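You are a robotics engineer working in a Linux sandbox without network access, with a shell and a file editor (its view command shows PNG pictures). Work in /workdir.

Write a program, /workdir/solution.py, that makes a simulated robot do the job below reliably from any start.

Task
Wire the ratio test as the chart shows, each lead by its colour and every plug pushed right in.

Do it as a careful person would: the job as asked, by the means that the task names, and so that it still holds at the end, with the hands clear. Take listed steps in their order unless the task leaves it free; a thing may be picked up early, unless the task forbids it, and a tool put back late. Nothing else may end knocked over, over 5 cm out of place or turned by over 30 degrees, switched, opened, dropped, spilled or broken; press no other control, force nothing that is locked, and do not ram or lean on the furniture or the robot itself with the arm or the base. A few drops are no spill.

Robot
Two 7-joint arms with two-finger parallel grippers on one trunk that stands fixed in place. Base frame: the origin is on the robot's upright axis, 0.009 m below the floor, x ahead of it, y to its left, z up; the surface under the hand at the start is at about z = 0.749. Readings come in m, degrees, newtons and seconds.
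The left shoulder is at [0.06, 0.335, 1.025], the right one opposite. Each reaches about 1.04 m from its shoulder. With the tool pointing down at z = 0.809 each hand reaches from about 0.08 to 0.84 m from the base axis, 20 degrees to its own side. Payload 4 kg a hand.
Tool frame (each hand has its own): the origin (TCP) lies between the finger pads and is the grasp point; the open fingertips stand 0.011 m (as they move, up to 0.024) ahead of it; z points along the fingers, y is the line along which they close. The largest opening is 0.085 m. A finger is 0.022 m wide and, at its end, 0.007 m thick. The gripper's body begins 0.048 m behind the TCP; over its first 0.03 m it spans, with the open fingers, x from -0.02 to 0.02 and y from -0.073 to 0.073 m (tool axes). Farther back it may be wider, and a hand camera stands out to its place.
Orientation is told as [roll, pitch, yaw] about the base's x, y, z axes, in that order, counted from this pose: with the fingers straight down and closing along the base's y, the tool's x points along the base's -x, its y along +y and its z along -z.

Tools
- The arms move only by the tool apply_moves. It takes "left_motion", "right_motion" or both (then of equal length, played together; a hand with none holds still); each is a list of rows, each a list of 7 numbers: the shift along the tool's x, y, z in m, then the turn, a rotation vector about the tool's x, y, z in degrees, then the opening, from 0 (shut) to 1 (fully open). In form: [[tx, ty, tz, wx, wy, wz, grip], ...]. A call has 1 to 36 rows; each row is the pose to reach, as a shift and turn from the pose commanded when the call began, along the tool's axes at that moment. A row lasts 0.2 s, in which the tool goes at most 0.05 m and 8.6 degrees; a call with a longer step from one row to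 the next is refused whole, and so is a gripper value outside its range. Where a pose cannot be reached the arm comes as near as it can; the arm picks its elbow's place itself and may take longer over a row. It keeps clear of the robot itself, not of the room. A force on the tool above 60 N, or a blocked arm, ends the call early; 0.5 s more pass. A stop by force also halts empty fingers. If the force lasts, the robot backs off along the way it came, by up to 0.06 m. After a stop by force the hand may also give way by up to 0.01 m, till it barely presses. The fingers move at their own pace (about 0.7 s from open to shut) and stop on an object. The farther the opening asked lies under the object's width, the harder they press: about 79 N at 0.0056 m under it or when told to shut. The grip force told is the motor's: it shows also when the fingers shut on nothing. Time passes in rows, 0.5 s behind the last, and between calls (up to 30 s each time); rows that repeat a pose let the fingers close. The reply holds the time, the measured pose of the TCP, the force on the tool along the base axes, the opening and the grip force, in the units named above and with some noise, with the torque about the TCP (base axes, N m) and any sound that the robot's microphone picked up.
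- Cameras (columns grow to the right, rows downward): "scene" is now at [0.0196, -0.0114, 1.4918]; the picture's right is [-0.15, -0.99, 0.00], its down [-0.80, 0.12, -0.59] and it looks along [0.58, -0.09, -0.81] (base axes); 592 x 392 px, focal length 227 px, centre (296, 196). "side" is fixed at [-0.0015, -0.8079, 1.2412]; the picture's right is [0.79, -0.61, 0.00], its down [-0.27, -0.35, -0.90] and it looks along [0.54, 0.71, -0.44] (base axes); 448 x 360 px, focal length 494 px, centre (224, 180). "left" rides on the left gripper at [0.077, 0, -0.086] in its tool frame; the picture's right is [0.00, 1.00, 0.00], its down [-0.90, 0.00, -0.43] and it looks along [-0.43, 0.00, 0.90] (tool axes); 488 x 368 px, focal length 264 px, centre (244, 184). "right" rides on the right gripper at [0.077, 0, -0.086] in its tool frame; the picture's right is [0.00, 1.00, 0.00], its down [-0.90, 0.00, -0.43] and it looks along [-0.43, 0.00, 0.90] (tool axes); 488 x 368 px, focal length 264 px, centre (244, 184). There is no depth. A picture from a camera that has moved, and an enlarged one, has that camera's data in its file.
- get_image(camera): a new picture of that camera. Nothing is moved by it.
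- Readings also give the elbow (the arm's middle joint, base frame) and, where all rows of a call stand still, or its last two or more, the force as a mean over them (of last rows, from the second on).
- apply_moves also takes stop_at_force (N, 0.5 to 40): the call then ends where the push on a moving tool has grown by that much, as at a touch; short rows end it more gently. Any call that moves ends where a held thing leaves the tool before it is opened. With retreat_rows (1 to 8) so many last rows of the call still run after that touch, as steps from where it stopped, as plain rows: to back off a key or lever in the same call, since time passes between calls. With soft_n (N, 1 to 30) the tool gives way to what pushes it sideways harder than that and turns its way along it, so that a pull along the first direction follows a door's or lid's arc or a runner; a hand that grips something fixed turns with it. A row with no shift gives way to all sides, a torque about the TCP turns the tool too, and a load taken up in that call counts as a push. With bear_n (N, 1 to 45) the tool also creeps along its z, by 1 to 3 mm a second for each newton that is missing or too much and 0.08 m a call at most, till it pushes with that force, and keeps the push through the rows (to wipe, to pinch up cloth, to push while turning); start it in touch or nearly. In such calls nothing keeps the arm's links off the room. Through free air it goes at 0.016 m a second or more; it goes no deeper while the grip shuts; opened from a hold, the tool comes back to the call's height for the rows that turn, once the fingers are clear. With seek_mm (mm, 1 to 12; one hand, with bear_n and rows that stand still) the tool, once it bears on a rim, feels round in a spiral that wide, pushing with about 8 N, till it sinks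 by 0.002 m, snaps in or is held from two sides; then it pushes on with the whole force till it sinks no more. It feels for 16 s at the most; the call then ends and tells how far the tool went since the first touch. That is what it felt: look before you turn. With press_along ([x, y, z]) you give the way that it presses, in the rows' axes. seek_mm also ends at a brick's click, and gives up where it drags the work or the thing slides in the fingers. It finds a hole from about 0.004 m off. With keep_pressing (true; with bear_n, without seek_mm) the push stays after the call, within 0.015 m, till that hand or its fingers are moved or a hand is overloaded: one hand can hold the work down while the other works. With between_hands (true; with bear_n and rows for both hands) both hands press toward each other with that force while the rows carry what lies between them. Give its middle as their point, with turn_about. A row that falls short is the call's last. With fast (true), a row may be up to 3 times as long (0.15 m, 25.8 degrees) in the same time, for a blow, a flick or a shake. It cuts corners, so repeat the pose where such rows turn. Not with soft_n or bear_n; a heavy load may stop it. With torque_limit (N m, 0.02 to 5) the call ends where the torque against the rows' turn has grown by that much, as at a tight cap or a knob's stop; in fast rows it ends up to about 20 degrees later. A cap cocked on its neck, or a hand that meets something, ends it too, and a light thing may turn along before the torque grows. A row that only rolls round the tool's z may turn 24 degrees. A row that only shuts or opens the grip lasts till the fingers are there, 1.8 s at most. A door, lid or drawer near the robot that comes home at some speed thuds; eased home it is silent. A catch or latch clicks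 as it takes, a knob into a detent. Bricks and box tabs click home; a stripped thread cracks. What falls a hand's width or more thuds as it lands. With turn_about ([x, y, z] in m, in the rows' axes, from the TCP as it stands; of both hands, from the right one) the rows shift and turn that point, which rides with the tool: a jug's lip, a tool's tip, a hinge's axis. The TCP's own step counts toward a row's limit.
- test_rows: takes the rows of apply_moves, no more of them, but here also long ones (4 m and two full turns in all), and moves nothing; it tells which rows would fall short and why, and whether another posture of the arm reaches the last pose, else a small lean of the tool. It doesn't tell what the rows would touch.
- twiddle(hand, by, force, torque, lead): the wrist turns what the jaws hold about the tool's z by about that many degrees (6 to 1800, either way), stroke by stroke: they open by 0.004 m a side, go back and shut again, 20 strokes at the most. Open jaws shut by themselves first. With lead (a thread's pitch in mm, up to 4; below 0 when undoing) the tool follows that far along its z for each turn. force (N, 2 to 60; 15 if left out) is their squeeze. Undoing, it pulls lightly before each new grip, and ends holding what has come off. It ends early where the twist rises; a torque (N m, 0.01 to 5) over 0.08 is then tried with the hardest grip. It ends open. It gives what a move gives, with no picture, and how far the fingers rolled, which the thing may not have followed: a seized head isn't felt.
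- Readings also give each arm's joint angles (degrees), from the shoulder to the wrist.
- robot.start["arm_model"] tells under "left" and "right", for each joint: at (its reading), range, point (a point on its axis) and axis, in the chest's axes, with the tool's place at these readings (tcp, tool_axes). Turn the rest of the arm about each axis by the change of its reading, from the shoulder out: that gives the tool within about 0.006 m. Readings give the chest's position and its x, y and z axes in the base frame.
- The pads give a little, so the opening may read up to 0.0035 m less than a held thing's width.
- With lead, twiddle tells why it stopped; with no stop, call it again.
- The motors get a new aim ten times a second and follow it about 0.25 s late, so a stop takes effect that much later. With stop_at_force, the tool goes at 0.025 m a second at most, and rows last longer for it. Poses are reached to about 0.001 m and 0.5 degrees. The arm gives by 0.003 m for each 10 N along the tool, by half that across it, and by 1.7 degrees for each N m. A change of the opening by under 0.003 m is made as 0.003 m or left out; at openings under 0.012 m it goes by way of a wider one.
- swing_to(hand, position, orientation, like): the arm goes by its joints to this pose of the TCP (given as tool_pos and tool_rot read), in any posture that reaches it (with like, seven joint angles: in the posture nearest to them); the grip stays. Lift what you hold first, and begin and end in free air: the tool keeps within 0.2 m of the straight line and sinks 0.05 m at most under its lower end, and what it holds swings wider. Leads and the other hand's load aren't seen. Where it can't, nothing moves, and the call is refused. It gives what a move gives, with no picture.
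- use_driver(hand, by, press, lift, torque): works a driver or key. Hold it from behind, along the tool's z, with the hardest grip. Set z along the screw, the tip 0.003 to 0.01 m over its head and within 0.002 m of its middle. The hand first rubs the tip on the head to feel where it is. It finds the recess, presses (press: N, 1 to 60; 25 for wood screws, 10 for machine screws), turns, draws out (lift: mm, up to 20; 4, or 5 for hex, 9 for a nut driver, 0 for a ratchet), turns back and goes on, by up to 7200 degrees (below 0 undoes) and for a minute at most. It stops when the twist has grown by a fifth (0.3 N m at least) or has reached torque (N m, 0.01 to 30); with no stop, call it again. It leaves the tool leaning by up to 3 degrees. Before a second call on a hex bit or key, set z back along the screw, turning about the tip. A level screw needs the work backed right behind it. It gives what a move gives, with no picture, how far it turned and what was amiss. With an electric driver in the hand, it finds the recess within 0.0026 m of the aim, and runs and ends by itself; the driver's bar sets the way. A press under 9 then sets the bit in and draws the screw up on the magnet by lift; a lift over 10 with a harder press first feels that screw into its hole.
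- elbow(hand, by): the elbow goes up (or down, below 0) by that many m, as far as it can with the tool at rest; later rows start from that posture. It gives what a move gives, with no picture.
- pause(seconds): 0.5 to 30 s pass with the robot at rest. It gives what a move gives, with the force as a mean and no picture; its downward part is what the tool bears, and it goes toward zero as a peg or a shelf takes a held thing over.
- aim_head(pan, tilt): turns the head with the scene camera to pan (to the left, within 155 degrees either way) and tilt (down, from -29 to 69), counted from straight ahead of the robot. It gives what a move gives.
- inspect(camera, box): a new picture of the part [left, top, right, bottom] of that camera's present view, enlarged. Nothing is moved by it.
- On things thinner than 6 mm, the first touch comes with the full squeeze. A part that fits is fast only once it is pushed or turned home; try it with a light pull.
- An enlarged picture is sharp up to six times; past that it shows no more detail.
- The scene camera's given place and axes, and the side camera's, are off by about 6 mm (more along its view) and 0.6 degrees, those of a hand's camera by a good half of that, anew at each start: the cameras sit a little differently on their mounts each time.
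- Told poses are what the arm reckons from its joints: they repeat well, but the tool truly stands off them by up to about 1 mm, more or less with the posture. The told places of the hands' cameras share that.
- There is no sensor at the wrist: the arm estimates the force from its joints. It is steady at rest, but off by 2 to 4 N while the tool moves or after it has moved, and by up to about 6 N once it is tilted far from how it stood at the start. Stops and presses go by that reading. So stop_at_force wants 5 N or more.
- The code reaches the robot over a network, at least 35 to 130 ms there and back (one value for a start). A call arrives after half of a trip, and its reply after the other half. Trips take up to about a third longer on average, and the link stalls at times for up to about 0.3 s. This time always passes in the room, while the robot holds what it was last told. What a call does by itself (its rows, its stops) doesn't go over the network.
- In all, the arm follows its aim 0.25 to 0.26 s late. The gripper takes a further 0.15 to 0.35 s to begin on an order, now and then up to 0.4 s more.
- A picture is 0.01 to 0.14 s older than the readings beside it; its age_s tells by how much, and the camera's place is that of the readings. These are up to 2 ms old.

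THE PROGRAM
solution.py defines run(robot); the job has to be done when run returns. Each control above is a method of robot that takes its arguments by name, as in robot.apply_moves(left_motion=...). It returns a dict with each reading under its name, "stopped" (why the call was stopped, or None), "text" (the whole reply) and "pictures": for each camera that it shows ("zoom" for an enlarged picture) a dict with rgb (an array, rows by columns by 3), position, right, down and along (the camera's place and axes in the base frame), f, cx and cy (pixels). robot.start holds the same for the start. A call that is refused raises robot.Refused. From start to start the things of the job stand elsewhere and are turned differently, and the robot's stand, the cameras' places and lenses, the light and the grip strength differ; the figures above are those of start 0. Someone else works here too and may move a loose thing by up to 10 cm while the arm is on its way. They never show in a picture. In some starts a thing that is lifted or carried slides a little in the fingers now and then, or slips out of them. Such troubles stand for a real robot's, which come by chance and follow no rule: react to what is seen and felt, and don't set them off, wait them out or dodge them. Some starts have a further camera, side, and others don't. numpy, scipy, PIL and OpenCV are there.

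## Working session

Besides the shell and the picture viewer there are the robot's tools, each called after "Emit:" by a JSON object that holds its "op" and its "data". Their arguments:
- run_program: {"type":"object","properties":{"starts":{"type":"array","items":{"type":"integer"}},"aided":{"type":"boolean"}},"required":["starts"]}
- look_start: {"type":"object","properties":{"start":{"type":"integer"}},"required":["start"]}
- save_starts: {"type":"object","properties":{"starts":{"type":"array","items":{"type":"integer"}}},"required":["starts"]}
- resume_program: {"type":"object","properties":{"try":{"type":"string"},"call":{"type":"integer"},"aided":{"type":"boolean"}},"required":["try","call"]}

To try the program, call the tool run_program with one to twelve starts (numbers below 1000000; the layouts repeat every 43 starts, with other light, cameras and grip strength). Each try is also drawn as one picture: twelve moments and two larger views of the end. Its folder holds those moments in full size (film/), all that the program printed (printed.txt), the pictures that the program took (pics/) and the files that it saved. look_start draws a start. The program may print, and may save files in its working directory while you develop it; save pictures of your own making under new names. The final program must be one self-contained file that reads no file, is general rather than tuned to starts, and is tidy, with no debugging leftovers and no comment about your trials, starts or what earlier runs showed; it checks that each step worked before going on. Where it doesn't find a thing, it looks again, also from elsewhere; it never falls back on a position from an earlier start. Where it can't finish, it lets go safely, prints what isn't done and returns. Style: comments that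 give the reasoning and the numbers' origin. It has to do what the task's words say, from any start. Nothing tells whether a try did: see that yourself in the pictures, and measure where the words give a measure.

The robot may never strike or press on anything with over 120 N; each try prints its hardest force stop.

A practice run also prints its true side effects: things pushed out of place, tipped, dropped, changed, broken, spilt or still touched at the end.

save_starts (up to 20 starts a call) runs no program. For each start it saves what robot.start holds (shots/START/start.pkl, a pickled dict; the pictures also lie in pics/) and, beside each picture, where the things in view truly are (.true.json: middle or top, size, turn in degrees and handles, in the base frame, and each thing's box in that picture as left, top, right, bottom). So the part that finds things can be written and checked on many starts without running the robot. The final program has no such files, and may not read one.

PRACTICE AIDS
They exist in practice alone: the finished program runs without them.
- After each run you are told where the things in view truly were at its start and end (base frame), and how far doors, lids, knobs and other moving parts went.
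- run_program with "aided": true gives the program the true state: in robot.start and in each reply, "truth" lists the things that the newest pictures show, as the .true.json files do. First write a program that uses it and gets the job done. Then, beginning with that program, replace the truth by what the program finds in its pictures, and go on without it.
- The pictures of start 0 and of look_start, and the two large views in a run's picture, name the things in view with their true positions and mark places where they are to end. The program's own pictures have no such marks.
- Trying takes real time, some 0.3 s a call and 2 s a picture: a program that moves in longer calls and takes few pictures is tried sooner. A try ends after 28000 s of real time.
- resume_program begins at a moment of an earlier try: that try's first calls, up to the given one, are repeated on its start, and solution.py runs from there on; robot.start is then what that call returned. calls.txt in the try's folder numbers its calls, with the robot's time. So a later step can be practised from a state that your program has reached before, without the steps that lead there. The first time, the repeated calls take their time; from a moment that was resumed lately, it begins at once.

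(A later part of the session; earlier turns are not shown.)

View /workdir/v/a.png

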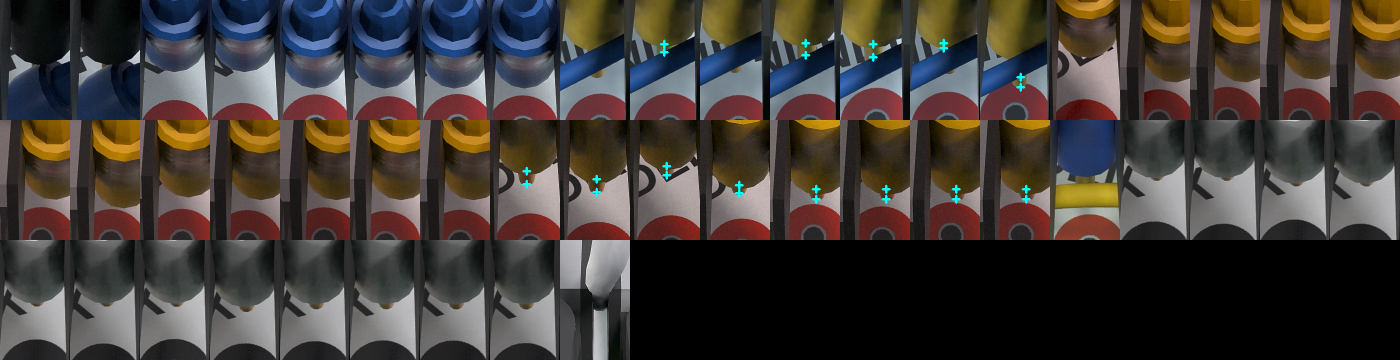

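Emit:
{"op": "run_program", "data": {"starts": [5,1,6,7,9,11]}}

```text
start 5: the program ran to its end; ended at 979 s after 673 calls; force stops 0; side effects: none; picture: runs/017_start5/film.png
truly, at the start (base frame, m): red lead middle [0.398, -0.112, 0.745]; red plug middle [0.416, 0.113, 0.748], turned -3.0 degrees; red plug middle [0.385, -0.337, 0.748], turned -5.0 degrees; black lead middle [0.334, -0.034, 0.744]; black plug middle [0.346, 0.165, 0.748], turned -47.0 degrees; black plug middle [0.303, -0.232, 0.748], turned -38.0 degrees; yellow lead middle [0.456, -0.125, 0.744]; yellow plug middle [0.454, 0.121, 0.748], turned -174.0 degrees; yellow plug middle [0.451, -0.364, 0.748], turned -11.0 degrees; blue lead middle [0.388, -0.015, 0.745]; blue plug middle [0.418, 0.207, 0.748], turned -12.0 degrees; blue plug middle [0.368, -0.239, 0.748], turned 174.0 degrees; white lead middle [0.484, -0.034, 0.744]; white plug middle [0.505, 0.172, 0.748], turned -6.0 degrees; white plug middle [0.462, -0.241, 0.748], turned -6.0 degrees; transformer under test middle [0.556, -0.363, 0.793], turned -91.0 degrees
truly, at the end (base frame, m): red lead middle [0.623, 0.091, 0.846]; red plug middle [0.614, 0.2, 0.834], turned -147.0 degrees; red plug middle [0.592, 0.043, 0.824], turned 123.0 degrees; black lead middle [0.588, 0.14, 0.849]; black plug middle [0.583, 0.003, 0.824], turned -34.0 degrees; black plug middle [0.61, 0.158, 0.834], turned -170.0 degrees; yellow lead middle [0.598, -0.199, 0.905]; yellow plug middle [0.569, -0.058, 0.824], turned 2.0 degrees; yellow plug middle [0.53, -0.342, 0.834], turned -119.0 degrees; blue lead middle [0.516, -0.333, 0.854]; blue plug middle [0.579, -0.239, 0.824], turned -17.0 degrees; blue plug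 middle [0.529, -0.384, 0.834], turned -37.0 degrees; white lead middle [0.578, -0.101, 0.857]; white plug middle [0.559, -0.098, 0.824], turned -32.0 degrees; white plug middle [0.59, -0.199, 0.824], turned 52.0 degrees; rating plate middle [0.626, 0.649, 0.759], turned -95.0 degrees
10 seated in 14

start 1: the program ran to its end; ended at 894 s after 591 calls; force stops 0; side effects: none; picture: runs/017_start1/film.png
truly, at the start (base frame, m): red lead middle [0.403, -0.061, 0.74]; red plug middle [0.48, 0.152, 0.741], turned -115.0 degrees; red plug middle [0.334, -0.277, 0.74], turned -18.0 degrees; black lead middle [0.445, 0.115, 0.737]; black plug middle [0.539, 0.322, 0.74], turned 156.0 degrees; black plug middle [0.355, -0.094, 0.74], turned -24.0 degrees; yellow lead middle [0.511, -0.127, 0.74]; yellow plug middle [0.474, 0.097, 0.74], turned 7.0 degrees; yellow plug middle [0.464, -0.347, 0.74], turned 143.0 degrees; blue lead middle [0.436, 0.05, 0.74]; blue plug middle [0.48, 0.263, 0.74], turned -23.0 degrees; blue plug middle [0.432, -0.17, 0.74], turned -164.0 degrees; white lead middle [0.506, -0.037, 0.737]; white plug middle [0.547, 0.166, 0.74], turned -12.0 degrees; white plug middle [0.459, -0.238, 0.74], turned 166.0 degrees; burden box middle [0.603, -0.159, 0.768], turned -90.0 degrees
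truly, at the end (base frame, m): red lead middle [0.617, 0.132, 0.849]; red plug middle [0.631, 0.26, 0.826], turned -7.0 degrees; red plug middle [0.607, 0.104, 0.816], turned -147.0 degrees; black lead middle [0.615, 0.119, 0.937]; black plug middle [0.622, 0.219, 0.826], turned -56.0 degrees; black plug middle [0.597, 0.063, 0.816], turned -127.0 degrees; yellow lead middle [0.564, -0.162, 0.835]; yellow plug middle [0.583, 0.004, 0.816], turned 4.0 degrees; yellow plug middle [0.588, -0.289, 0.826], turned 171.0 degrees; blue lead middle [0.647, -0.272, 0.881]; blue plug middle [0.578, -0.329, 0.826], turned -72.0 degrees; blue plug middle [0.577, -0.18, 0.816], turned 165.0 degrees; white lead middle [0.569, -0.108, 0.817]; white plug middle [0.573, -0.037, 0.816], turned 8.0 degrees; white plug middle [0.577, -0.139, 0.816], turned -165.0 degrees; resistor board middle [0.429, -0.796, 0.741], turned -100.0 degrees
10 seated in 13

start 6: the program ran to its end; ended at 723 s after 468 calls; force stops 0; side effects: none; picture: runs/017_start6/film.png
truly, at the start (base frame, m): red lead middle [0.485, 0.039, 0.74]; red plug middle [0.469, 0.261, 0.744], turned 1.0 degrees; red plug middle [0.48, -0.181, 0.744], turned -16.0 degrees; black lead middle [0.374, 0.031, 0.738]; black plug middle [0.366, 0.214, 0.744], turned 139.0 degrees; black plug middle [0.422, -0.167, 0.744], turned -5.0 degrees; yellow lead middle [0.508, 0.023, 0.74]; yellow plug middle [0.507, 0.264, 0.744], turned 0.0 degrees; yellow plug middle [0.529, -0.218, 0.744], turned 5.0 degrees; blue lead middle [0.412, 0.079, 0.74]; blue plug middle [0.383, 0.302, 0.744], turned 10.0 degrees; blue plug middle [0.443, -0.145, 0.744], turned 5.0 degrees; white lead middle [0.529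, 0.076, 0.74]; white plug middle [0.535, 0.274, 0.744], turned -2.0 degrees; white plug middle [0.59, -0.114, 0.744], turned 31.0 degrees; burden box middle [0.682, -0.088, 0.772], turned -93.0 degrees
truly, at the end (base frame, m): red lead middle [0.633, 0.213, 0.845]; red plug middle [0.617, 0.317, 0.83], turned 98.0 degrees; red plug middle [0.621, 0.168, 0.82], turned -139.0 degrees; black lead middle [0.686, 0.235, 0.864]; black plug middle [0.621, 0.276, 0.83], turned 40.0 degrees; black plug middle [0.629, 0.127, 0.821], turned -146.0 degrees; yellow lead middle [0.661, -0.071, 0.854]; yellow plug middle [0.641, 0.067, 0.822], turned -16.0 degrees; yellow plug middle [0.635, -0.197, 0.83], turned -114.0 degrees; blue lead middle [0.658, -0.19, 0.844]; blue plug middle [0.655, -0.108, 0.82], turned -4.0 degrees; blue plug middle [0.638, -0.239, 0.83], turned -122.0 degrees; white lead middle [0.64, 0.025, 0.812]; white plug middle [0.65, 0.025, 0.82], turned -13.0 degrees; white plug middle [0.607, -0.113, 0.744], turned -166.0 degrees; rating plate middle [0.608, 0.789, 0.755], turned -87.0 degrees
9 seated in 10

start 7: the program ran to its end; ended at 910 s after 610 calls; force stops 0; side effects: none; picture: runs/017_start7/film.png
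truly, at the start (base frame, m): red lead middle [0.493, -0.034, 0.743]; red plug middle [0.416, 0.177, 0.75], turned 153.0 degrees; red plug middle [0.547, -0.254, 0.746], turned 13.0 degrees; black lead middle [0.45, 0.066, 0.742]; black plug middle [0.444, 0.292, 0.746], turned 1.0 degrees; black plug middle [0.456, -0.159, 0.746], turned 1.0 degrees; yellow lead middle [0.573, 0.027, 0.742]; yellow plug middle [0.563, 0.272, 0.746], turned 2.0 degrees; yellow plug middle [0.583, -0.219, 0.746], turned 2.0 degrees; blue lead middle [0.421, 0.1, 0.743]; blue plug middle [0.317, 0.285, 0.746], turned 27.0 degrees; blue plug middle [0.492, -0.11, 0.746], turned 15.0 degrees; white lead middle [0.539, 0.026, 0.743]; white plug middle [0.55, 0.216, 0.746], turned -177.0 degrees; white plug middle [0.621, -0.143, 0.746], turned 35.0 degrees; comparator middle [0.648, 0.125, 0.775], turned -86.0 degrees
truly, at the end (base frame, m): red lead middle [0.632, 0.218, 0.84]; red plug middle [0.619, 0.329, 0.827], turned 54.0 degrees; red plug middle [0.614, 0.191, 0.818], turned -135.0 degrees; black lead middle [0.627, 0.277, 0.853]; black plug middle [0.635, 0.293, 0.827], turned 43.0 degrees; black plug middle [0.617, 0.152, 0.818], turned 28.0 degrees; yellow lead middle [0.601, 0.086, 0.795]; yellow plug middle [0.59, 0.255, 0.747], turned -24.0 degrees; yellow plug middle [0.621, 0.094, 0.818], turned -139.0 degrees; blue lead middle [0.712, -0.195, 0.848]; blue plug middle [0.685, -0.082, 0.818], turned -143.0 degrees; blue plug middle [0.695, -0.217, 0.827], turned 160.0 degrees; white lead middle [0.713, 0.029, 0.868]; white plug middle [0.624, 0.054, 0.818], turned -57.0 degrees; white plug middle [0.674, -0.044, 0.818], turned -145.0 degrees; rating plate middle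 [0.508, 0.802, 0.759], turned -79.0 degrees
9 seated in 15

start 9: the program ran to its end; ended at 1060 s after 718 calls; force stops 0; side effects: none; picture: runs/017_start9/film.png
truly, at the start (base frame, m): red lead middle [0.473, -0.058, 0.743]; red plug middle [0.482, 0.158, 0.746], turned -157.0 degrees; red plug middle [0.457, -0.281, 0.746], turned -4.0 degrees; black lead middle [0.392, -0.047, 0.744]; black plug middle [0.387, 0.167, 0.746], turned -3.0 degrees; black plug middle [0.423, -0.263, 0.746], turned 173.0 degrees; yellow lead middle [0.508, -0.074, 0.743]; yellow plug middle [0.512, 0.168, 0.746], turned -5.0 degrees; yellow plug middle [0.493, -0.309, 0.746], turned -6.0 degrees; blue lead middle [0.427, -0.009, 0.743]; blue plug middle [0.412, 0.213, 0.746], turned -163.0 degrees; blue plug middle [0.404, -0.234, 0.746], turned -3.0 degrees; white lead middle [0.557, -0.097, 0.743]; white plug middle [0.537, 0.102, 0.746], turned 12.0 degrees; white plug middle [0.514, -0.289, 0.746], turned -19.0 degrees; transformer under test middle [0.637, -0.311, 0.788], turned -88.0 degrees
truly, at the end (base frame, m): red lead middle [0.626, 0.105, 0.849]; red plug middle [0.679, 0.23, 0.826], turned 12.0 degrees; red plug middle [0.622, 0.093, 0.817], turned -144.0 degrees; black lead middle [0.671, 0.123, 0.936]; black plug middle [0.677, 0.191, 0.826], turned -23.0 degrees; black plug middle [0.618, 0.054, 0.817], turned -174.0 degrees; yellow lead middle [0.613, -0.162, 0.861]; yellow plug middle [0.613, -0.003, 0.817], turned 68.0 degrees; yellow plug middle [0.612, -0.293, 0.826], turned -138.0 degrees; blue lead middle [0.677, -0.256, 0.92]; blue plug middle [0.636, -0.189, 0.817], turned -23.0 degrees; blue plug middle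 [0.613, -0.332, 0.826], turned -139.0 degrees; white lead middle [0.613, -0.146, 0.848]; white plug middle [0.61, -0.042, 0.817], turned 58.0 degrees; white plug middle [0.628, -0.151, 0.817], turned 114.0 degrees; resistor board middle [0.547, -0.819, 0.748], turned -94.0 degrees
10 seated in 16

start 11: the program ran to its end; ended at 1189 s after 766 calls; force stops 0; side effects: none; picture: runs/017_start11/film.png
truly, at the start (base frame, m): red lead middle [0.449, -0.127, 0.75]; red plug middle [0.389, 0.084, 0.752], turned 17.0 degrees; red plug middle [0.499, -0.324, 0.752], turned -126.0 degrees; black lead middle [0.352, 0.007, 0.749]; black plug middle [0.328, 0.228, 0.752], turned -168.0 degrees; black plug middle [0.405, -0.211, 0.752], turned 19.0 degrees; yellow lead middle [0.453, -0.012, 0.749]; yellow plug middle [0.452, 0.225, 0.752], turned -17.0 degrees; yellow plug middle [0.506, -0.238, 0.753], turned 18.0 degrees; blue lead middle [0.36, -0.023, 0.748]; blue plug middle [0.374, 0.2, 0.752], turned -5.0 degrees; blue plug middle [0.341, -0.227, 0.752], turned -143.0 degrees; white lead middle [0.471, 0.065, 0.748]; white plug middle [0.397, 0.249, 0.752], turned 17.0 degrees; white plug middle [0.506, -0.125, 0.752], turned -10.0 degrees; standard transformer middle [0.581, 0.265, 0.797], turned -77.0 degrees
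truly, at the end (base frame, m): red lead middle [0.572, 0.164, 0.858]; red plug middle [0.551, 0.281, 0.837], turned 60.0 degrees; red plug middle [0.568, 0.118, 0.827], turned 180.0 degrees; black lead middle [0.601, 0.173, 0.842]; black plug middle [0.559, 0.24, 0.837], turned -77.0 degrees; black plug middle [0.572, 0.078, 0.827], turned -135.0 degrees; yellow lead middle [0.588, -0.115, 0.841]; yellow plug middle [0.619, -0.258, 0.837], turned -79.0 degrees; yellow plug middle [0.577, 0.017, 0.827], turned 74.0 degrees; blue lead middle [0.629, -0.282, 0.865]; blue plug middle [0.627, -0.299, 0.837], turned -17.0 degrees; blue plug middle [0.649, -0.153, 0.827], turned -159.0 degrees; white lead middle [0.677, -0.065, 0.847]; white plug middle [0.582, -0.024, 0.827], turned 11.0 degrees; white plug middle [0.649, -0.112, 0.827], turned -156.0 degrees; rating plate middle [0.55, 0.728, 0.765], turned -87.0 degrees
10 seated in 23
```

```bash
cd /workdir && wc -l src/*.py && cat src/f_job.py
```

```text
  139 src/a_geo.py
  151 src/b_leads.py
  321 src/c_arm.py
  246 src/d_bench.py
  168 src/e_grip.py
  481 src/f_job.py
   32 src/z_dev.py
 1538 total
from e_grip import *  #DEV

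WIRING = {RED: (0, 2), BLACK: (1, 3), YELLOW: (4, 8), BLUE: (7, 9), WHITE: (5, 6)}
TETHER = 0.27  # how far from a seated plug the shortest lead's other plug can lie, with slack


class Step(NamedTuple):
    """Something that could be done next: take `piece` and put it into socket `number`, with
    `hoist` after lifting its whole lead free; or, with no number, pull its lead away from the
    place `stuck`."""
    cost: float
    piece: Piece
    grip: Grip
    number: int = None
    hoist: bool = False
    stuck: np.ndarray = None


class Plan(NamedTuple):
    """How a step is done: by which hand, beginning in which posture, and with which pose and
    posture over the socket. A hand that doesn't get there lays the plug down for the other."""
    cost: float
    step: Step
    hand: Hand
    start: np.ndarray
    over: np.ndarray = None
    posture: np.ndarray = None


class Job:
    def __init__(self, robot):
        self.robot = robot
        self.hands = [Hand(robot, "left"), Hand(robot, "right")]
        self.bench = Bench(robot, self.hands)
        self.entries = {}  # (hand, socket number): ways in, as worked out since the last look
        self.tried = []  # pieces that were gone for without a plug going home

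    def free_sockets(self, colour):
        return [number for number in WIRING[colour] if number not in self.bench.seated]

    def anchors(self, colour):
        return [self.bench.socket(number) for number in WIRING[colour] if number in self.bench.seated]

    # ---- what to do next

    def doubt(self, piece):
        """What speaks against going for this piece: that it hardly looks like one (plugs score
        over 0.6, other things less), or that it was gone for in vain."""
        near = 0.015 if piece.is_plug else 0.035
        again = sum(other.colour == piece.colour and length(other.place - piece.place) < near for other in self.tried)
        return 50 * short(0.6, piece.score) + 5 * again

    def grip_for(self, piece):
        return best_grip(piece, self.bench.map, self.bench.sheet, self.bench, 0.005, self.in_reach)

    def lies_on_top(self, plugs):
        """Whether the cord shows unbroken from one plug to the other."""
        parts = ndimage.label(self.bench.map == plugs[0].colour, np.ones((3, 3)))[0]
        cells = [self.bench.sheet.cells(plug.place).round().astype(int) for plug in plugs]
        one, other = (set(parts[row - 4:row + 5, column - 4:column + 5].ravel()) for row, column in cells)
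        return bool(one & other - {0})

    def steps_for(self, colour):
        """What could be done next for this lead."""
        bench, free = self.bench, self.free_sockets(colour)
        plugs = find_plugs(bench.map, bench.sheet, colour, bench.top)
        log(COLOURS[colour], [(p.place[:2].round(3).tolist(), round(p.heading), round(p.score, 2)) for p in plugs[:3]])  #LOG
        plugs = sorted(sorted(plugs, key=self.doubt)[:len(free)], key=lambda plug: -plug.place @ level(bench.heading + 90))
        grips = [self.grip_for(plug) for plug in plugs]
        sound = [grip is not None and self.doubt(plug) < 9 for plug, grip in zip(plugs, grips)]
        steps = []
        for (k, plug), (j, number) in itertools.product(enumerate(plugs), enumerate(free)):
            if grips[k] is None:
                continue
            # A lead that is twisted round another one would end up linked with it, and a dragged
            # plug lands under others. So unless the lead lies on top and its other plug can stay
            # where it is, the first plug is lifted till all of the lead hangs free.
            hoist = len(free) == 2 and not (
                len(plugs) == 2 and sound[1 - k] and self.lies_on_top(plugs)
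                and length((bench.socket(number) - plugs[1 - k].place)[:2])
                < max(TETHER, length(plugs[0].place - plugs[1].place) - 0.11))
            steps.append(Step(grips[k].cost + self.doubt(plug) + 7 * hoist + (j != k), plug, grips[k], number, hoist))
        if not any(sound):
            steps += self.pulls_for(colour, plugs)
        delay = self.delay(colour)
        return [step._replace(cost=step.cost + delay) for step in steps]

    def pulls_for(self, colour, plugs):
        """Where no plug of a lead can be seen or taken, one is pulled out by the cord."""
        bench, anchors = self.bench, self.anchors(colour)
        cords = find_cords(bench.map, bench.sheet, colour, bench.top)
        cords = [cord for cord in cords if all(length(cord.place - anchor) > 0.11 for anchor in anchors)]
        if not cords:
            return []
        start = (anchors or [np.mean([cord.place for cord in cords], axis=0)])[0]
        ends = [plug for plug in plugs if plug.score > 0.5] or cords
        stuck = max(ends, key=lambda end: length(end.place - start)).place
        grips = [(cord, self.grip_for(cord)) for cord in cords]
        return [Step(5 + grip.cost + self.doubt(cord) + 20 * abs(length(cord.place - stuck) - 0.05), cord, grip, stuck=stuck)
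                for cord, grip in grips if grip is not None]

    def covered(self, colour):
        """How often this lead passes under loose ones, which it would lift: its cord shows in
        that many more parts than it has together with them."""
        labels = self.bench.map
        own = labels == colour
        others = np.isin(labels, [other for other in WIRING if other != colour and self.free_sockets(other)])
        joined = ndimage.binary_dilation(own, iterations=2, mask=~others)
        apart, together = ((np.bincount(ndimage.label(mask)[0][own], minlength=1) > 100).sum()
                           for mask in (joined, joined | others))
        return max(0, apart - together)

    def delay(self, colour):
        """What speaks for leaving this lead till later."""
        failures = sum(piece.colour == colour for piece in self.tried)
        if self.anchors(colour):  # a half-wired lead lies in every other one's way
            return 2 * failures + (14 if self.covered(colour) else -22)
        # A lead that spans free sockets may sag onto them.
        first, last = sorted(WIRING[colour])
        spanned = sum(number not in self.bench.seated for number in range(first + 1, last))
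        return 0.7 * failures + 1.0 * spanned

    # ---- ways of the hand

    def raised(self, pose, height):
        return np.r_[pose[:2], self.bench.z + height, pose[3:]]

    def look_pose(self, pose):
        """Where the hand's camera looks straight down on what this pose would grip."""
        look = self.raised(pose_at(pose[:3] - 0.025 * level(pose[3]), pose[3], 10), 0.09)
        obstacles = self.bench.obstacles()
        while gripper_gap(look, obstacles) < 0.008:
            look = shifted(look, 0.01 * UP)
        return look

    def ways_to_take(self, hand, pose):
        """The postures in which this hand can look, grip in this pose and lift."""
        return hand.arm.postures([self.look_pose(pose), pose, self.raised(pose, 0.05)])

    def in_reach(self, pose, hands=None):
        return any(any(self.ways_to_take(hand, pose)) for hand in hands or self.hands)

    def ways_in(self, hand, number):
        """The poses over a socket from which this hand has room to push a plug home,
        as (cost, pose, posture). Head-on is best: the neighbours' cords are farthest then."""
        if (hand, number) not in self.entries:
            ways, obstacles = [], self.bench.obstacles()
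            for turn in range(-72, 73, 8):
                home = pose_at(self.bench.socket(number) + SHOULDER * UP,
                               self.bench.box_of(number).heading + turn, 90 + PICK_TILT)
                over = shifted(home, 0.066 * UP)
                if turn == 0 or gripper_gap(home + [0, 0, 0, 4 * np.sign(turn), 0, 0], obstacles) > 0.002:
                    ways += [(strain ** 2 + abs(turn) / 50, over, posture)
                             for strain, posture, _ in hand.arm.postures([over, home])]
            self.entries[hand, number] = ways
        return self.entries[hand, number]

    def takers(self, number):
        """The hands that could put a plug into this socket."""
        return [hand for hand in self.hands if number is not None and self.ways_in(hand, number)] or self.hands

    def in_front(self, pose):
        """Sockets are come to from the front, so as not to sweep through the leads that are in."""
        return self.raised(shifted(pose, -0.1 * level(self.bench.heading)), 0.155)

    def plans_for(self, step):
        plans = []
        for hand in self.hands:
            for strain, start, end in self.ways_to_take(hand, step.grip.pose):
                cost = step.cost + strain ** 2 + 0.1 * length(start - hand.rest_joints)
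                plans.append(Plan(cost + 3, step, hand, start))
                if step.number is not None:
                    plans += [Plan(cost + more + 0.2 * length(posture - end), step, hand, start, over, posture)
                              for more, over, posture in self.ways_in(hand, step.number)]
        return plans

    def next_plan(self):
        """The best thing to do next, or None. A plan adds 3 to its step's cost at the most."""
        self.entries, plans = {}, []
        steps = [step for colour in WIRING if self.free_sockets(colour) for step in self.steps_for(colour)]
        for step in sorted(steps, key=lambda step: step.cost)[:6]:
            plans += self.plans_for(step)
        plan = min(plans, key=lambda plan: plan.cost, default=None)
        if plan: step = plan.step; log("  plan", COLOURS[step.piece.colour], step.number, "H" * step.hoist + plan.hand.side[0], round(step.cost, 1), step.grip.pose[[0, 1]].round(2), step.grip.pose[3:].round(), plan.over is not None and round(plan.over[3]))  #LOG
        return plan

    # ---- taking and laying down

    def pick(self, plan):
        """Looks at the piece from close by, feels down beside it and shuts the fingers on it.
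        Returns it as found and the grip."""
        bench, hand, piece, pose = self.bench, plan.hand, plan.step.piece, plan.step.grip.pose
        look = self.look_pose(pose)
        hand.glide([self.raised(look, 0.24), look], plan.start)
        hand.opening = opening_for(piece)
        hand.go(look)
        sheet = Sheet(piece.place, pose[3], 0.14, 0.14, 0.0005)
        labels = bench.labels([hand.camera.take()], sheet)
        labels[bench.sheet.sample(bench.top, sheet.points()) < 0.5] = UNSEEN
        dump("near", labels)  #LOG
        close = np.linalg.norm(sheet.points() - piece.place, axis=-1) < 0.03
        found = (find_plugs if piece.is_plug else find_cords)(labels, sheet, piece.colour, close)
        seen = min(found, key=lambda other: length(other.place - piece.place), default=None)
        # What hangs in the air shows in another place from here than from the head.
        if seen is None or length(seen.place - piece.place) > (0.025 if piece.is_plug else 0.009):
            raise Trouble("it isn't where it seemed to lie")

        def unwound(goal):
            return np.r_[goal[:3], look[3] + wrap(goal[3] - look[3]), goal[4:]]

        def in_reach(goal):
            return abs(wrap(goal[3] - look[3])) < 90 and hand.arm.strain(hand.joints(), [look, unwound(goal)])[0] < 1.1
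        grip = best_grip(seen, labels, sheet, bench, 0.001, in_reach)
        log("   near", ((seen.place - piece.place)[:2] * 1e3).round(), round(wrap(seen.heading - piece.heading)), round(seen.score, 2), grip and (grip.pose[4:], grip.slide, round(float(grip.cost), 1)))  #LOG
        if grip is None:
            raise Trouble("there is no room for the fingers")
        down = shifted(unwound(grip.pose), (bench.z - fingertips(grip.pose, hand.opening)[:, 2].min()) * UP)
        back = -tool_frame(down)[1][:, 2] * [1, 1, 0] * (down[5] != 0)
        hand.go(shifted(down, 0.06 * UP + 0.02 * back), shifted(down, 0.035 * UP), step=0.015)
        hand.creep(shifted(down, 0.018 * UP))
        hand.go(shifted(down, 0.017 * UP))
        if not hand.feel(0.033, 8, step=0.003):
            raise Trouble("the fingers didn't find the mat")
        log("   touch", round((hand.pose()[2] - down[2]) * 1e3, 1))  #LOG
        # Bearing down a little, the fingers follow the mat, or slip off a cord, as they shut.
        width = hand.fingers(0.0, sink=0.002)
        log("   touch", round((hand.pose()[2] - down[2]) * 1e3, 1), width)  #LOG
        if width < (0.008 if piece.is_plug else 0.001):
            raise Trouble("the fingers shut on nothing")
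        return seen, grip._replace(pose=hand.pose())

    def cramped(self, places):
        """What speaks against a plug lying at these places: the bench's edge or a box near by."""
        bench = self.bench
        edge = bench.sheet.sample(distances(bench.top, bench.sheet), places)
        boxes = np.linalg.norm((places[:, None] - bench.obstacles())[..., :2], axis=-1).min(axis=1)
        return (30 * short(0.035, edge) + 4 * short(0.06, edge) + 30 * short(0.06, boxes) + 4 * short(0.09, boxes)
                + 30 * short(0.05, (bench.middle - places) @ level(bench.heading)))

    def overstretch(self, piece, places, reach):
        """How far these places lie beyond what the piece's lead allows, if it is plugged in."""
        return sum((short(np.linalg.norm((places - anchor)[:, :2], axis=1), max(reach, length((piece.place - anchor)[:2])))
                    for anchor in self.anchors(piece.colour)), np.zeros(len(places)))

    def pulls(self, piece, pose, stuck):
        """Poses to carry the piece to, the best first, so that its lead's `stuck` end trails
        at least 8 cm and into the open."""
        places = Sheet(piece.place, 0, 0.4, 0.4, 0.01).points().reshape(-1, 3)
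        cord = length(piece.place - stuck) + 0.01
        trail = short(np.linalg.norm(places - stuck, axis=1), cord)
        lands = stuck + (places - stuck) * (trail / (trail + cord))[:, None]
        costs = (np.linalg.norm(places - piece.place, axis=1) + 0.3 * self.cramped(lands) + 8 * short(0.08, trail)
                 + 0.5 * self.cramped(places) + 5 * self.overstretch(piece, places, TETHER - cord))
        return [shifted(pose, places[k] - piece.place) for k in np.argsort(costs)[:120:3]]

    def room(self, own):
        """For each cell of the bench's map, how far the bare mat reaches round it, the cells `own` aside."""
        return distances(heights_of(np.where(own, MAT, self.bench.map), self.bench.sheet) == 0, self.bench.sheet)

    def awkward(self, places, number):
        """How far these places lie outside the easy reach of the hands that serve this socket:
        with the fingers down, that is 0.34 to 0.58 m from the shoulder."""
        spans = [np.linalg.norm((places - hand.arm.points[0])[:, :2], axis=1) for hand in self.takers(number)]
        return np.min([short(span, 0.58) + short(0.34, span) for span in spans], axis=0)

    def clear_places(self, plug, pose, number):
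        """Poses in which to let go of the plug, the best first: with bare mat round it, and
        where a hand can take it again the right way for this socket."""
        bench, sheet, obstacles = self.bench, self.bench.sheet, self.bench.obstacles()
        room = self.room((bench.map == plug.colour) & (np.linalg.norm(sheet.points() - plug.place, axis=-1) < 0.1))
        places = Sheet(plug.place, 0, 0.4, 0.7, 0.015).points().reshape(-1, 3)
        shifts = places - plug.place
        moves = np.linalg.norm(shifts, axis=1)
        base = (moves + 2 * short(0.02, moves) + self.cramped(places) + 30 * self.overstretch(plug, places, TETHER)
                + 8 * self.awkward(places, number) + 12 * short(0.026, sheet.sample(room, places))
                + short(0, shifts @ level(plug.heading)))  # a cord that is pushed springs back
        options = []
        for turn in range(-90, 91, 30):
            pin = level(plug.heading + turn)
            camera = np.linalg.norm((places[:, None] - 0.1 * pin - obstacles)[..., :2], axis=-1).min(axis=1)
            costs = (base + 6 * short(0.012, sheet.sample(room, places + TIP * pin))
                     + 6 * short(0.065, camera) + abs(turn) / 800)
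            options += [(costs[k], k, turn) for k in np.argsort(costs)[:10]]
        for _, k, turn in sorted(options):
            if self.in_reach(pose_at(places[k], plug.heading + turn + 180, PICK_TILT), self.takers(number)):
                yield pose + [*shifts[k], turn, 0, 0]

    def hoist(self, plan, pose):
        """The way that lifts a lead till it hangs free (the longest one hangs 0.43 m from the
        hand), and lets it down on top of the others, with its free plug to one side of the socket."""
        bench, number, colour = self.bench, plan.step.number, plan.step.piece.colour
        other = sum(WIRING[colour]) - number
        places = np.array([bench.socket(number) - front * level(bench.heading) + left * level(bench.heading + 90)
                           for front in (0.12, 0.15, 0.18, 0.21) for left in (-0.22, -0.17, 0.17, 0.22)])
        span = np.linalg.norm((places - plan.hand.arm.points[0])[:, :2], axis=1)
        costs = (self.cramped(places) + 4 * self.awkward(places, other) + 20 * short(span, 0.78)
                 + 6 * short(0.04, bench.sheet.sample(self.room(bench.map == colour), places)))
        landing = pose_at(places[costs.argmin()], 0, 0)
        middle = pose_at(bench.middle - 0.15 * level(bench.heading), 0, 0)
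        log("   NOTE hoist", landing[:2].round(2))  #LOG
        return [self.raised((pose + 2 * middle) / 3, 0.52), self.raised(1.15 * landing - 0.15 * self.in_front(plan.over), 0.44)]

    def lay_down(self, plan, piece, pose):
        """Carries the piece to a better place, or as far as its lead lets it, and lets go there."""
        hand, stuck = plan.hand, plan.step.stuck
        height = max(0.04, hand.pose()[2] - self.bench.z)
        start = self.raised(hand.pose(), height)
        places = self.clear_places(piece, pose, plan.step.number) if stuck is None else self.pulls(piece, pose, stuck)
        place = next((p for p in places if hand.arm.strain(hand.joints(), [start, p])[0] < 0.9), pose)
        log("   NOTE lay", (place - pose)[[0, 1, 3]].round(2))  #LOG
        hand.go(start, step=0.015)
        try:
            hand.go(self.raised(place, height), self.raised(place, 0.03), step=0.01, stop_at_force=9)
        except Trouble:
            log("   NOTE taut")  #LOG
            hand.go(0.85 * hand.pose() + 0.15 * start)
        hand.feel(hand.pose()[2] - self.bench.z, 5, step=0.004)
        hand.fingers(0.024)

    # ---- plugging in

    def sight_socket(self, held, number, heading, touch=None):
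        """From 2 cm up, where one close picture shows both the pin and the socket under it.
        Returns the socket's place, or None, and whether the pin shows."""
        hand, socket = held.hand, self.bench.socket(number)
        hand.creep(held.upright(socket + 0.02 * UP + 0.004 * level(heading), heading))
        picture = hand.camera.zoom(held.tip() - 0.004 * hand.frame()[1][:, 0], 5.5)
        shows = held.measure(picture, touch)
        ring = find_ring(picture, socket, self.bench.scale, SOCKET_IS_RED[number])
        if ring is not None: mark(picture, [picture.project(ring)]); log("   ring off", ((ring - socket) * 1e3).round(1))  #LOG
        if ring is None or not shows: log("   NOTE", "-ring" * (ring is None) + "-pin" * (not shows))  #LOG
        return ring, shows

    def touch_panel(self, held, place, heading):
        """Sets the pin's tip down on the panel there, and lifts it again."""
        hand = held.hand
        hand.creep(held.upright(place + 0.009 * UP, heading))
        if not hand.feel(0.024, 5):
            raise Trouble("the pin didn't find the panel")
        log("   NOTE at", round((held.tip()[2] - place[2]) * 1e3, 1))  #LOG
        touch = (*hand.frame(), place[2])
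        hand.go(shifted(hand.pose(), 0.008 * UP))
        return touch

    def sweep(self, held, number, heading, way):
        """Draws the pin low over the socket, `way` degrees from straight back, to push a cord
        off it: from and to as far as the arm and the plugs that are in allow."""
        hand, socket, obstacles = held.hand, self.bench.socket(number), self.bench.obstacles()

        def end(turn):
            # Toward the back the panel is flat for 3 cm; toward the front there is free air.
            for reach in np.linspace(0.09 if abs(wrap(turn)) > 100 else 0.028, 0, 7):
                place = socket + reach * level(self.bench.box_of(number).heading + turn)
                pose = held.upright(place + 0.002 * UP, heading)
                if gripper_gap(pose, obstacles) > 0.001 and hand.arm.strain(hand.joints(), [hand.pose(), pose])[0] < 0.95:
                    break
            return pose
        first, last = end(way + 180), end(way)
        log("   NOTE sweep", way)  #LOG
        hand.go(shifted(hand.pose(), 0.03 * UP), shifted(first, 0.045 * UP), shifted(first, 0.015 * UP), step=0.015)
        hand.send(list(between([hand.pose(), first, last], 0.005, 8)), stop_at_force=6)
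        hand.go(shifted(hand.pose(), 0.035 * UP), step=0.01)

    def start_pin(self, held, ring, heading, tries):
        """Brings the pin into the socket's mouth. Returns the force reading in free air just over
        it, or None if the pin stood on something instead. The mouth takes a pin that is 1.5 mm
        off, and between the pads the tip can only be off along the fingers."""
        hand = held.hand
        for offset in (0, 0.0025, -0.0025, 0.005, -0.005)[:tries]:
            over = ring + 0.003 * UP + offset * level(heading)
            for _ in range(4):
                if length(held.tip() - over) > 0.002 or length((held.tip() - over)[:2]) > 0.0004:
                    hand.go(held.upright(over, heading), step=0.005)
            calm = hand.told("ft_force")
            hand.feel(0.016, 7, step=0.0015)
            log("   sunk", round((ring[2] - held.tip()[2]) * 1e3, 1))  #LOG
            if ring[2] - held.tip()[2] > 0.0025:
                return calm
            hand.go(shifted(hand.pose(), 0.004 * UP))
        return None

    def push_home(self, held, ring, heading, calm):
        """Pushes the started plug in till it snaps; if it won't, draws it out again."""
        hand = held.hand
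        for again in (False, True):
            if again:  # The plug stands in the socket by itself: take it anew, deeper between the pads.
                hand.fingers(0.02)
                hand.creep(pose_at(ring + 0.005 * level(heading) + 0.024 * UP, heading, 90 + PICK_TILT))
                held.state = np.array([0.0, -0.005, 0.0])
                if hand.fingers(0.0) < 0.008:
                    raise Trouble("the plug fell out of its socket")
            # Under this height the fingers would be on the panel; 45 N is over the stiffest fit's 36.
            hand.press(calm, ring[2] + 0.013, 45)
            log("   home", round((ring[2] - held.tip()[2]) * 1e3, 1), hand.snapped)  #LOG
            if hand.snapped:
                return True
        hand.go(shifted(hand.pose(), 0.04 * UP), step=0.004)
        return False

    def plug_in(self, held, number, heading):
        """The camera tells the tip's line of sight but hardly how far along it the tip is, so
        the tip first touches the panel beside the socket's disc. After that, one picture gives
        the step from tip to socket, whatever the camera's errors. Whatever goes wrong here is
        most likely a cord in the way, so the socket is swept between tries."""
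        held.hand.snapped = False
        for way, side in ((None, 0), (0, 180), (180, 0), (30, 180), (150, 30), (-150, -30)):
            if way is not None:
                self.sweep(held, number, heading, way)
            first, showed = self.sight_socket(held, number, heading)
            if first is not None and not showed:
                held.assume_tipped()
            touch = self.touch_panel(held, self.bench.socket(number) + 0.012 * level(heading + side), heading)
            ring, shows = self.sight_socket(held, number, heading, touch)
            ring = first if ring is None else ring
            if ring is not None:
                calm = self.start_pin(held, ring, heading, 3 if shows else 5)
                if calm is not None and self.push_home(held, ring, heading, calm):
                    return
        raise Trouble("the plug doesn't go into its socket")

    def withdraw(self, hand):
        """Lets go and goes to rest: from a socket first back and to the front, then up."""
        if hand.opening == 0:
            hand.fingers(0.02)
        pose = hand.pose()
        if pose[4] > 45:
            back = shifted(pose, -0.02 * tool_frame(pose)[1][:, 2])
            hand.send(list(between([pose, back, shifted(back, 0.025 * UP)], 0.01, 8)))
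            hand.park(self.in_front(back), self.raised(self.in_front(back), 0.28))
        else:
            hand.send(list(between([pose, shifted(pose, 0.06 * UP)], 0.02, 8)))
            hand.park(self.raised(pose, 0.24))

    def carry_out(self, plan):
        bench, hand, step = self.bench, plan.hand, plan.step
        self.tried.append(step.piece)
        piece, grip = self.pick(plan)
        depth = bite(grip.pose, piece, bench.z)
        # A wider grip than the plug's has caught something else as well.
        if plan.over is None or depth < FIRM or abs(grip.pose[4] - PICK_TILT) > 5 or hand.width() > 0.0138:
            self.lay_down(plan, piece, grip.pose)
            return
        lifted, high, front = self.raised(grip.pose, 0.05), self.raised(grip.pose, 0.11), self.in_front(plan.over)
        hand.go(lifted, step=0.02)
        posture = hand.joints()
        try:
            hand.glide([high, *(self.hoist(plan, high) if step.hoist else []), front, plan.over], plan.posture)
            self.plug_in(Held(hand, bench.scale, -grip.slide, 0.0085 - depth), step.number, plan.over[3])
        except Trouble as trouble:
            log("   NOTE", trouble)  #LOG
            if hand.opening == 0 and hand.width() > 0.001:
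                at_socket = length((hand.pose() - plan.over)[:2]) < 0.09
                hand.glide([self.raised(hand.pose(), 0.16), front] * at_socket + [high, lifted], posture)
                self.lay_down(plan, piece, grip.pose)
            return
        bench.seated[step.number] = piece.colour
        self.tried = [other for other in self.tried if other.colour != piece.colour]

    def work(self):
        bench = self.bench
        for hand in self.hands:
            hand.park()
        bench.survey()
        for _ in range(STEPS):
            bench.look()
            plan = self.next_plan()
            if plan is None:
                break
            try:
                self.carry_out(plan)
            except (Trouble, self.robot.Refused) as trouble:
                log("TROUBLE", trouble)  #LOG
            self.withdraw(plan.hand)
        print(len(bench.seated), "seated in", _)


STEPS = 28


def run(robot):
    Job(robot).work()
```

```bash
cd /workdir && python3 sm.py 6 7 11 9 5 1
```

```text
== 017_start6 10
5 294|46 red 0 l -17.1 [0.48 0.27] [292 0 0.] 30 n[1 -1] 0 0.89 t-0.3/122 lay [-0.02 -0.02 0. ]
== 017_start7 15
1 124|32 red 0 l -13.4 [0.43 0.16] [316 -15 0.] 32 n[-0 1] -2 0.79 t3.7/112 lay [-0.04 -0.03 0. ]
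4 233|51 black None r -12.9 [0.3 0.33] [101 0 0.] False !!it isn't where it seemed to 
5 250|56 black None l -11.0 [0.41 -0.24] [284 0 0.] False !!it isn't where it seemed to 
7 328|68 white 5 r -14.6 [0.62 -0.19] [89 0 -16.] 12 n[0 1] 0 0.79 t-1.3/12 lay [-0.07 0. 0. ]
9 394|80 black 3 l -13.7 [0.34 0.08] [289 -15 0.] 4 n[-20 -14] -4 0.6 None !!there is no room for the fin
10 409|85 black 3 l -3.4 [0.54 0.33] [34 0 -16.] 4 n[3 1] -2 0.61 t-0.2/12 lay [-0.08 0.03 0. ]
== 017_start11 23
3 199|46 black 1 r -17.8 [0.32 0.2] [158 0 0.] 36 n[1 0] -4 0.77 t-0.0/116 lay [ 0.02 -0.02 0. ]
6 312|65 yellow 8 Hr 8.0 [0.5 -0.24] [113 -15 0.] 35 n[-1 3] 3 0.86 t-0.2/116 hoist [ 0.53 -0.45] refused refused refused it found no way there; nothing moved lay [-0.02 -0.01 0. ]
10 467|91 yellow 4 Hr 7.7 [0.47 -0.25] [51 -15 0.] 6 n[1 1] 1 0.82 t0.0/116 hoist [ 0.49 -0.17] refused refused it found no way there; nothing moved lay [-0.02 -0.02 0. ]
11 498|96 yellow 8 r 2.4 [0.46 -0.23] [15 -15 0.] 35 n[2 -0] -2 0.78 t-0.0/124 lay [-0.02 0.03 0. ]
13 561|108 yellow None r -13.0 [0.5 -0.19] [42 0 0.] False !!it isn't where it seemed to 
14 574|113 yellow None r -11.0 [0.49 -0.27] [314 0 0.] False n[-1 3] 2 1.0 t-0.1/032 lay [ 0. -0.1 0. ]
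15 596|118 yellow 4 r -10.3 [0.5 -0.37] [140 -15 0.] 14 !!it isn't where it seemed to 
16 609|123 yellow None r -6.0 [0.53 -0.27] [178 0 0.] False !!it isn't where it seemed to 
17 625|128 yellow 4 r -4.4 [0.47 -0.3] [256 -15 0.] 6 !!it isn't where it seemed to 
18 639|133 yellow 4 r -0.7 [0.56 -0.26] [171 -15 0.] 14 !!it isn't where it seemed to 
19 657|138 yellow 4 r -3.7 [0.54 -0.24] [180 -15 0.] 14 !!it isn't where it seemed to 
20 675|143 yellow 4 r 3.4 [0.54 -0.24] [180 -15 0.] 14 !!it isn't where it seemed to 
21 693|148 yellow None r 4.0 [0.47 -0.34] [304 0 0.] False n[-0 2] -6 1.0 t-0.3/027 lay [0. 0.09 0. ]
== 017_start9 16
4 264|53 white 6 Hr 12.3 [0.52 -0.27] [71 0 -4.] 11 n[-0 0] 0 0.75 t0.8/12 lay [-0.06 0. 0. ]
5 286|58 white 6 Hr 7.7 [0.46 -0.28] [71 -15 0.] -5 n[-0 0] 0 0.78 t0.6/12 hoist [ 0.46 -0.36] refused refused it found no way there; nothing moved lay [-0.02 -0.02 0. ]
6 318|63 red None l -11.4 [0.53 0.06] [289 0 4.] False n[-4 1] -6 1.0 None !!there is no room for the fin
7 333|68 red None l -4.3 [0.53 0.06] [289 0 4.] False n[-4 1] -7 1.0 None !!there is no room for the fin
9 403|80 white 5 r -17.8 [0.54 -0.38] [81 0 0.] -5 n[0 1] 0 0.83 t0.6/112 lay [-0.04 0. 0. ]
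11 465|92 red None l 2.7 [0.53 0.06] [289 0 4.] False n[-4 1] -7 1.0 None !!there is no room for the fin
== 017_start5 14
2 176|39 yellow 8 r -13.0 [0.45 -0.34] [246 0 16.] 39 n[-2 -5] 180 0.88 t-1.9/12 lay [-0.03 0.02 0. ]
4 254|51 black 1 l 6.2 [0.3 -0.23] [-128 0 0.] 11 n[-0 -0] -1 0.82 t-0.6/128 lay [ 0. 0.03 30. ]
6 326|63 blue 9 r -13.9 [0.5 -0.04] [269 0 16.] 39 n[0 1] -2 0.86 t-1.6/128 lay [-0.06 0.02 0. ]
10 490|89 black 1 l 5.9 [0.3 -0.21] [-123 0 0.] 11 n[-0 0] 0 0.82 t-0.7/128 lay [0.03 0.03 0. ]
== 017_start1 13
2 166|39 white 6 Hr 7.0 [0.46 -0.23] [77 -15 0.] -8 n[0 0] 0 0.77 t-0.1/12 hoist [ 0.44 -0.3 ] stopped (right hand): the held thing left the tool; the commanded pose is now the measured one
7 376|72 blue 7 r -13.9 [0.5 -0.15] [302 0 16.] -16 n[-3 -0] -6 0.77 t-1.3/12 lay [-0.06 0. 0. ]
9 440|84 white 5 Hl 14.3 [0.54 0.15] [264 0 12.] -14 n[0 -0] -1 0.76 t-0.7/12 lay [-0.06 0.02 0. ]
```

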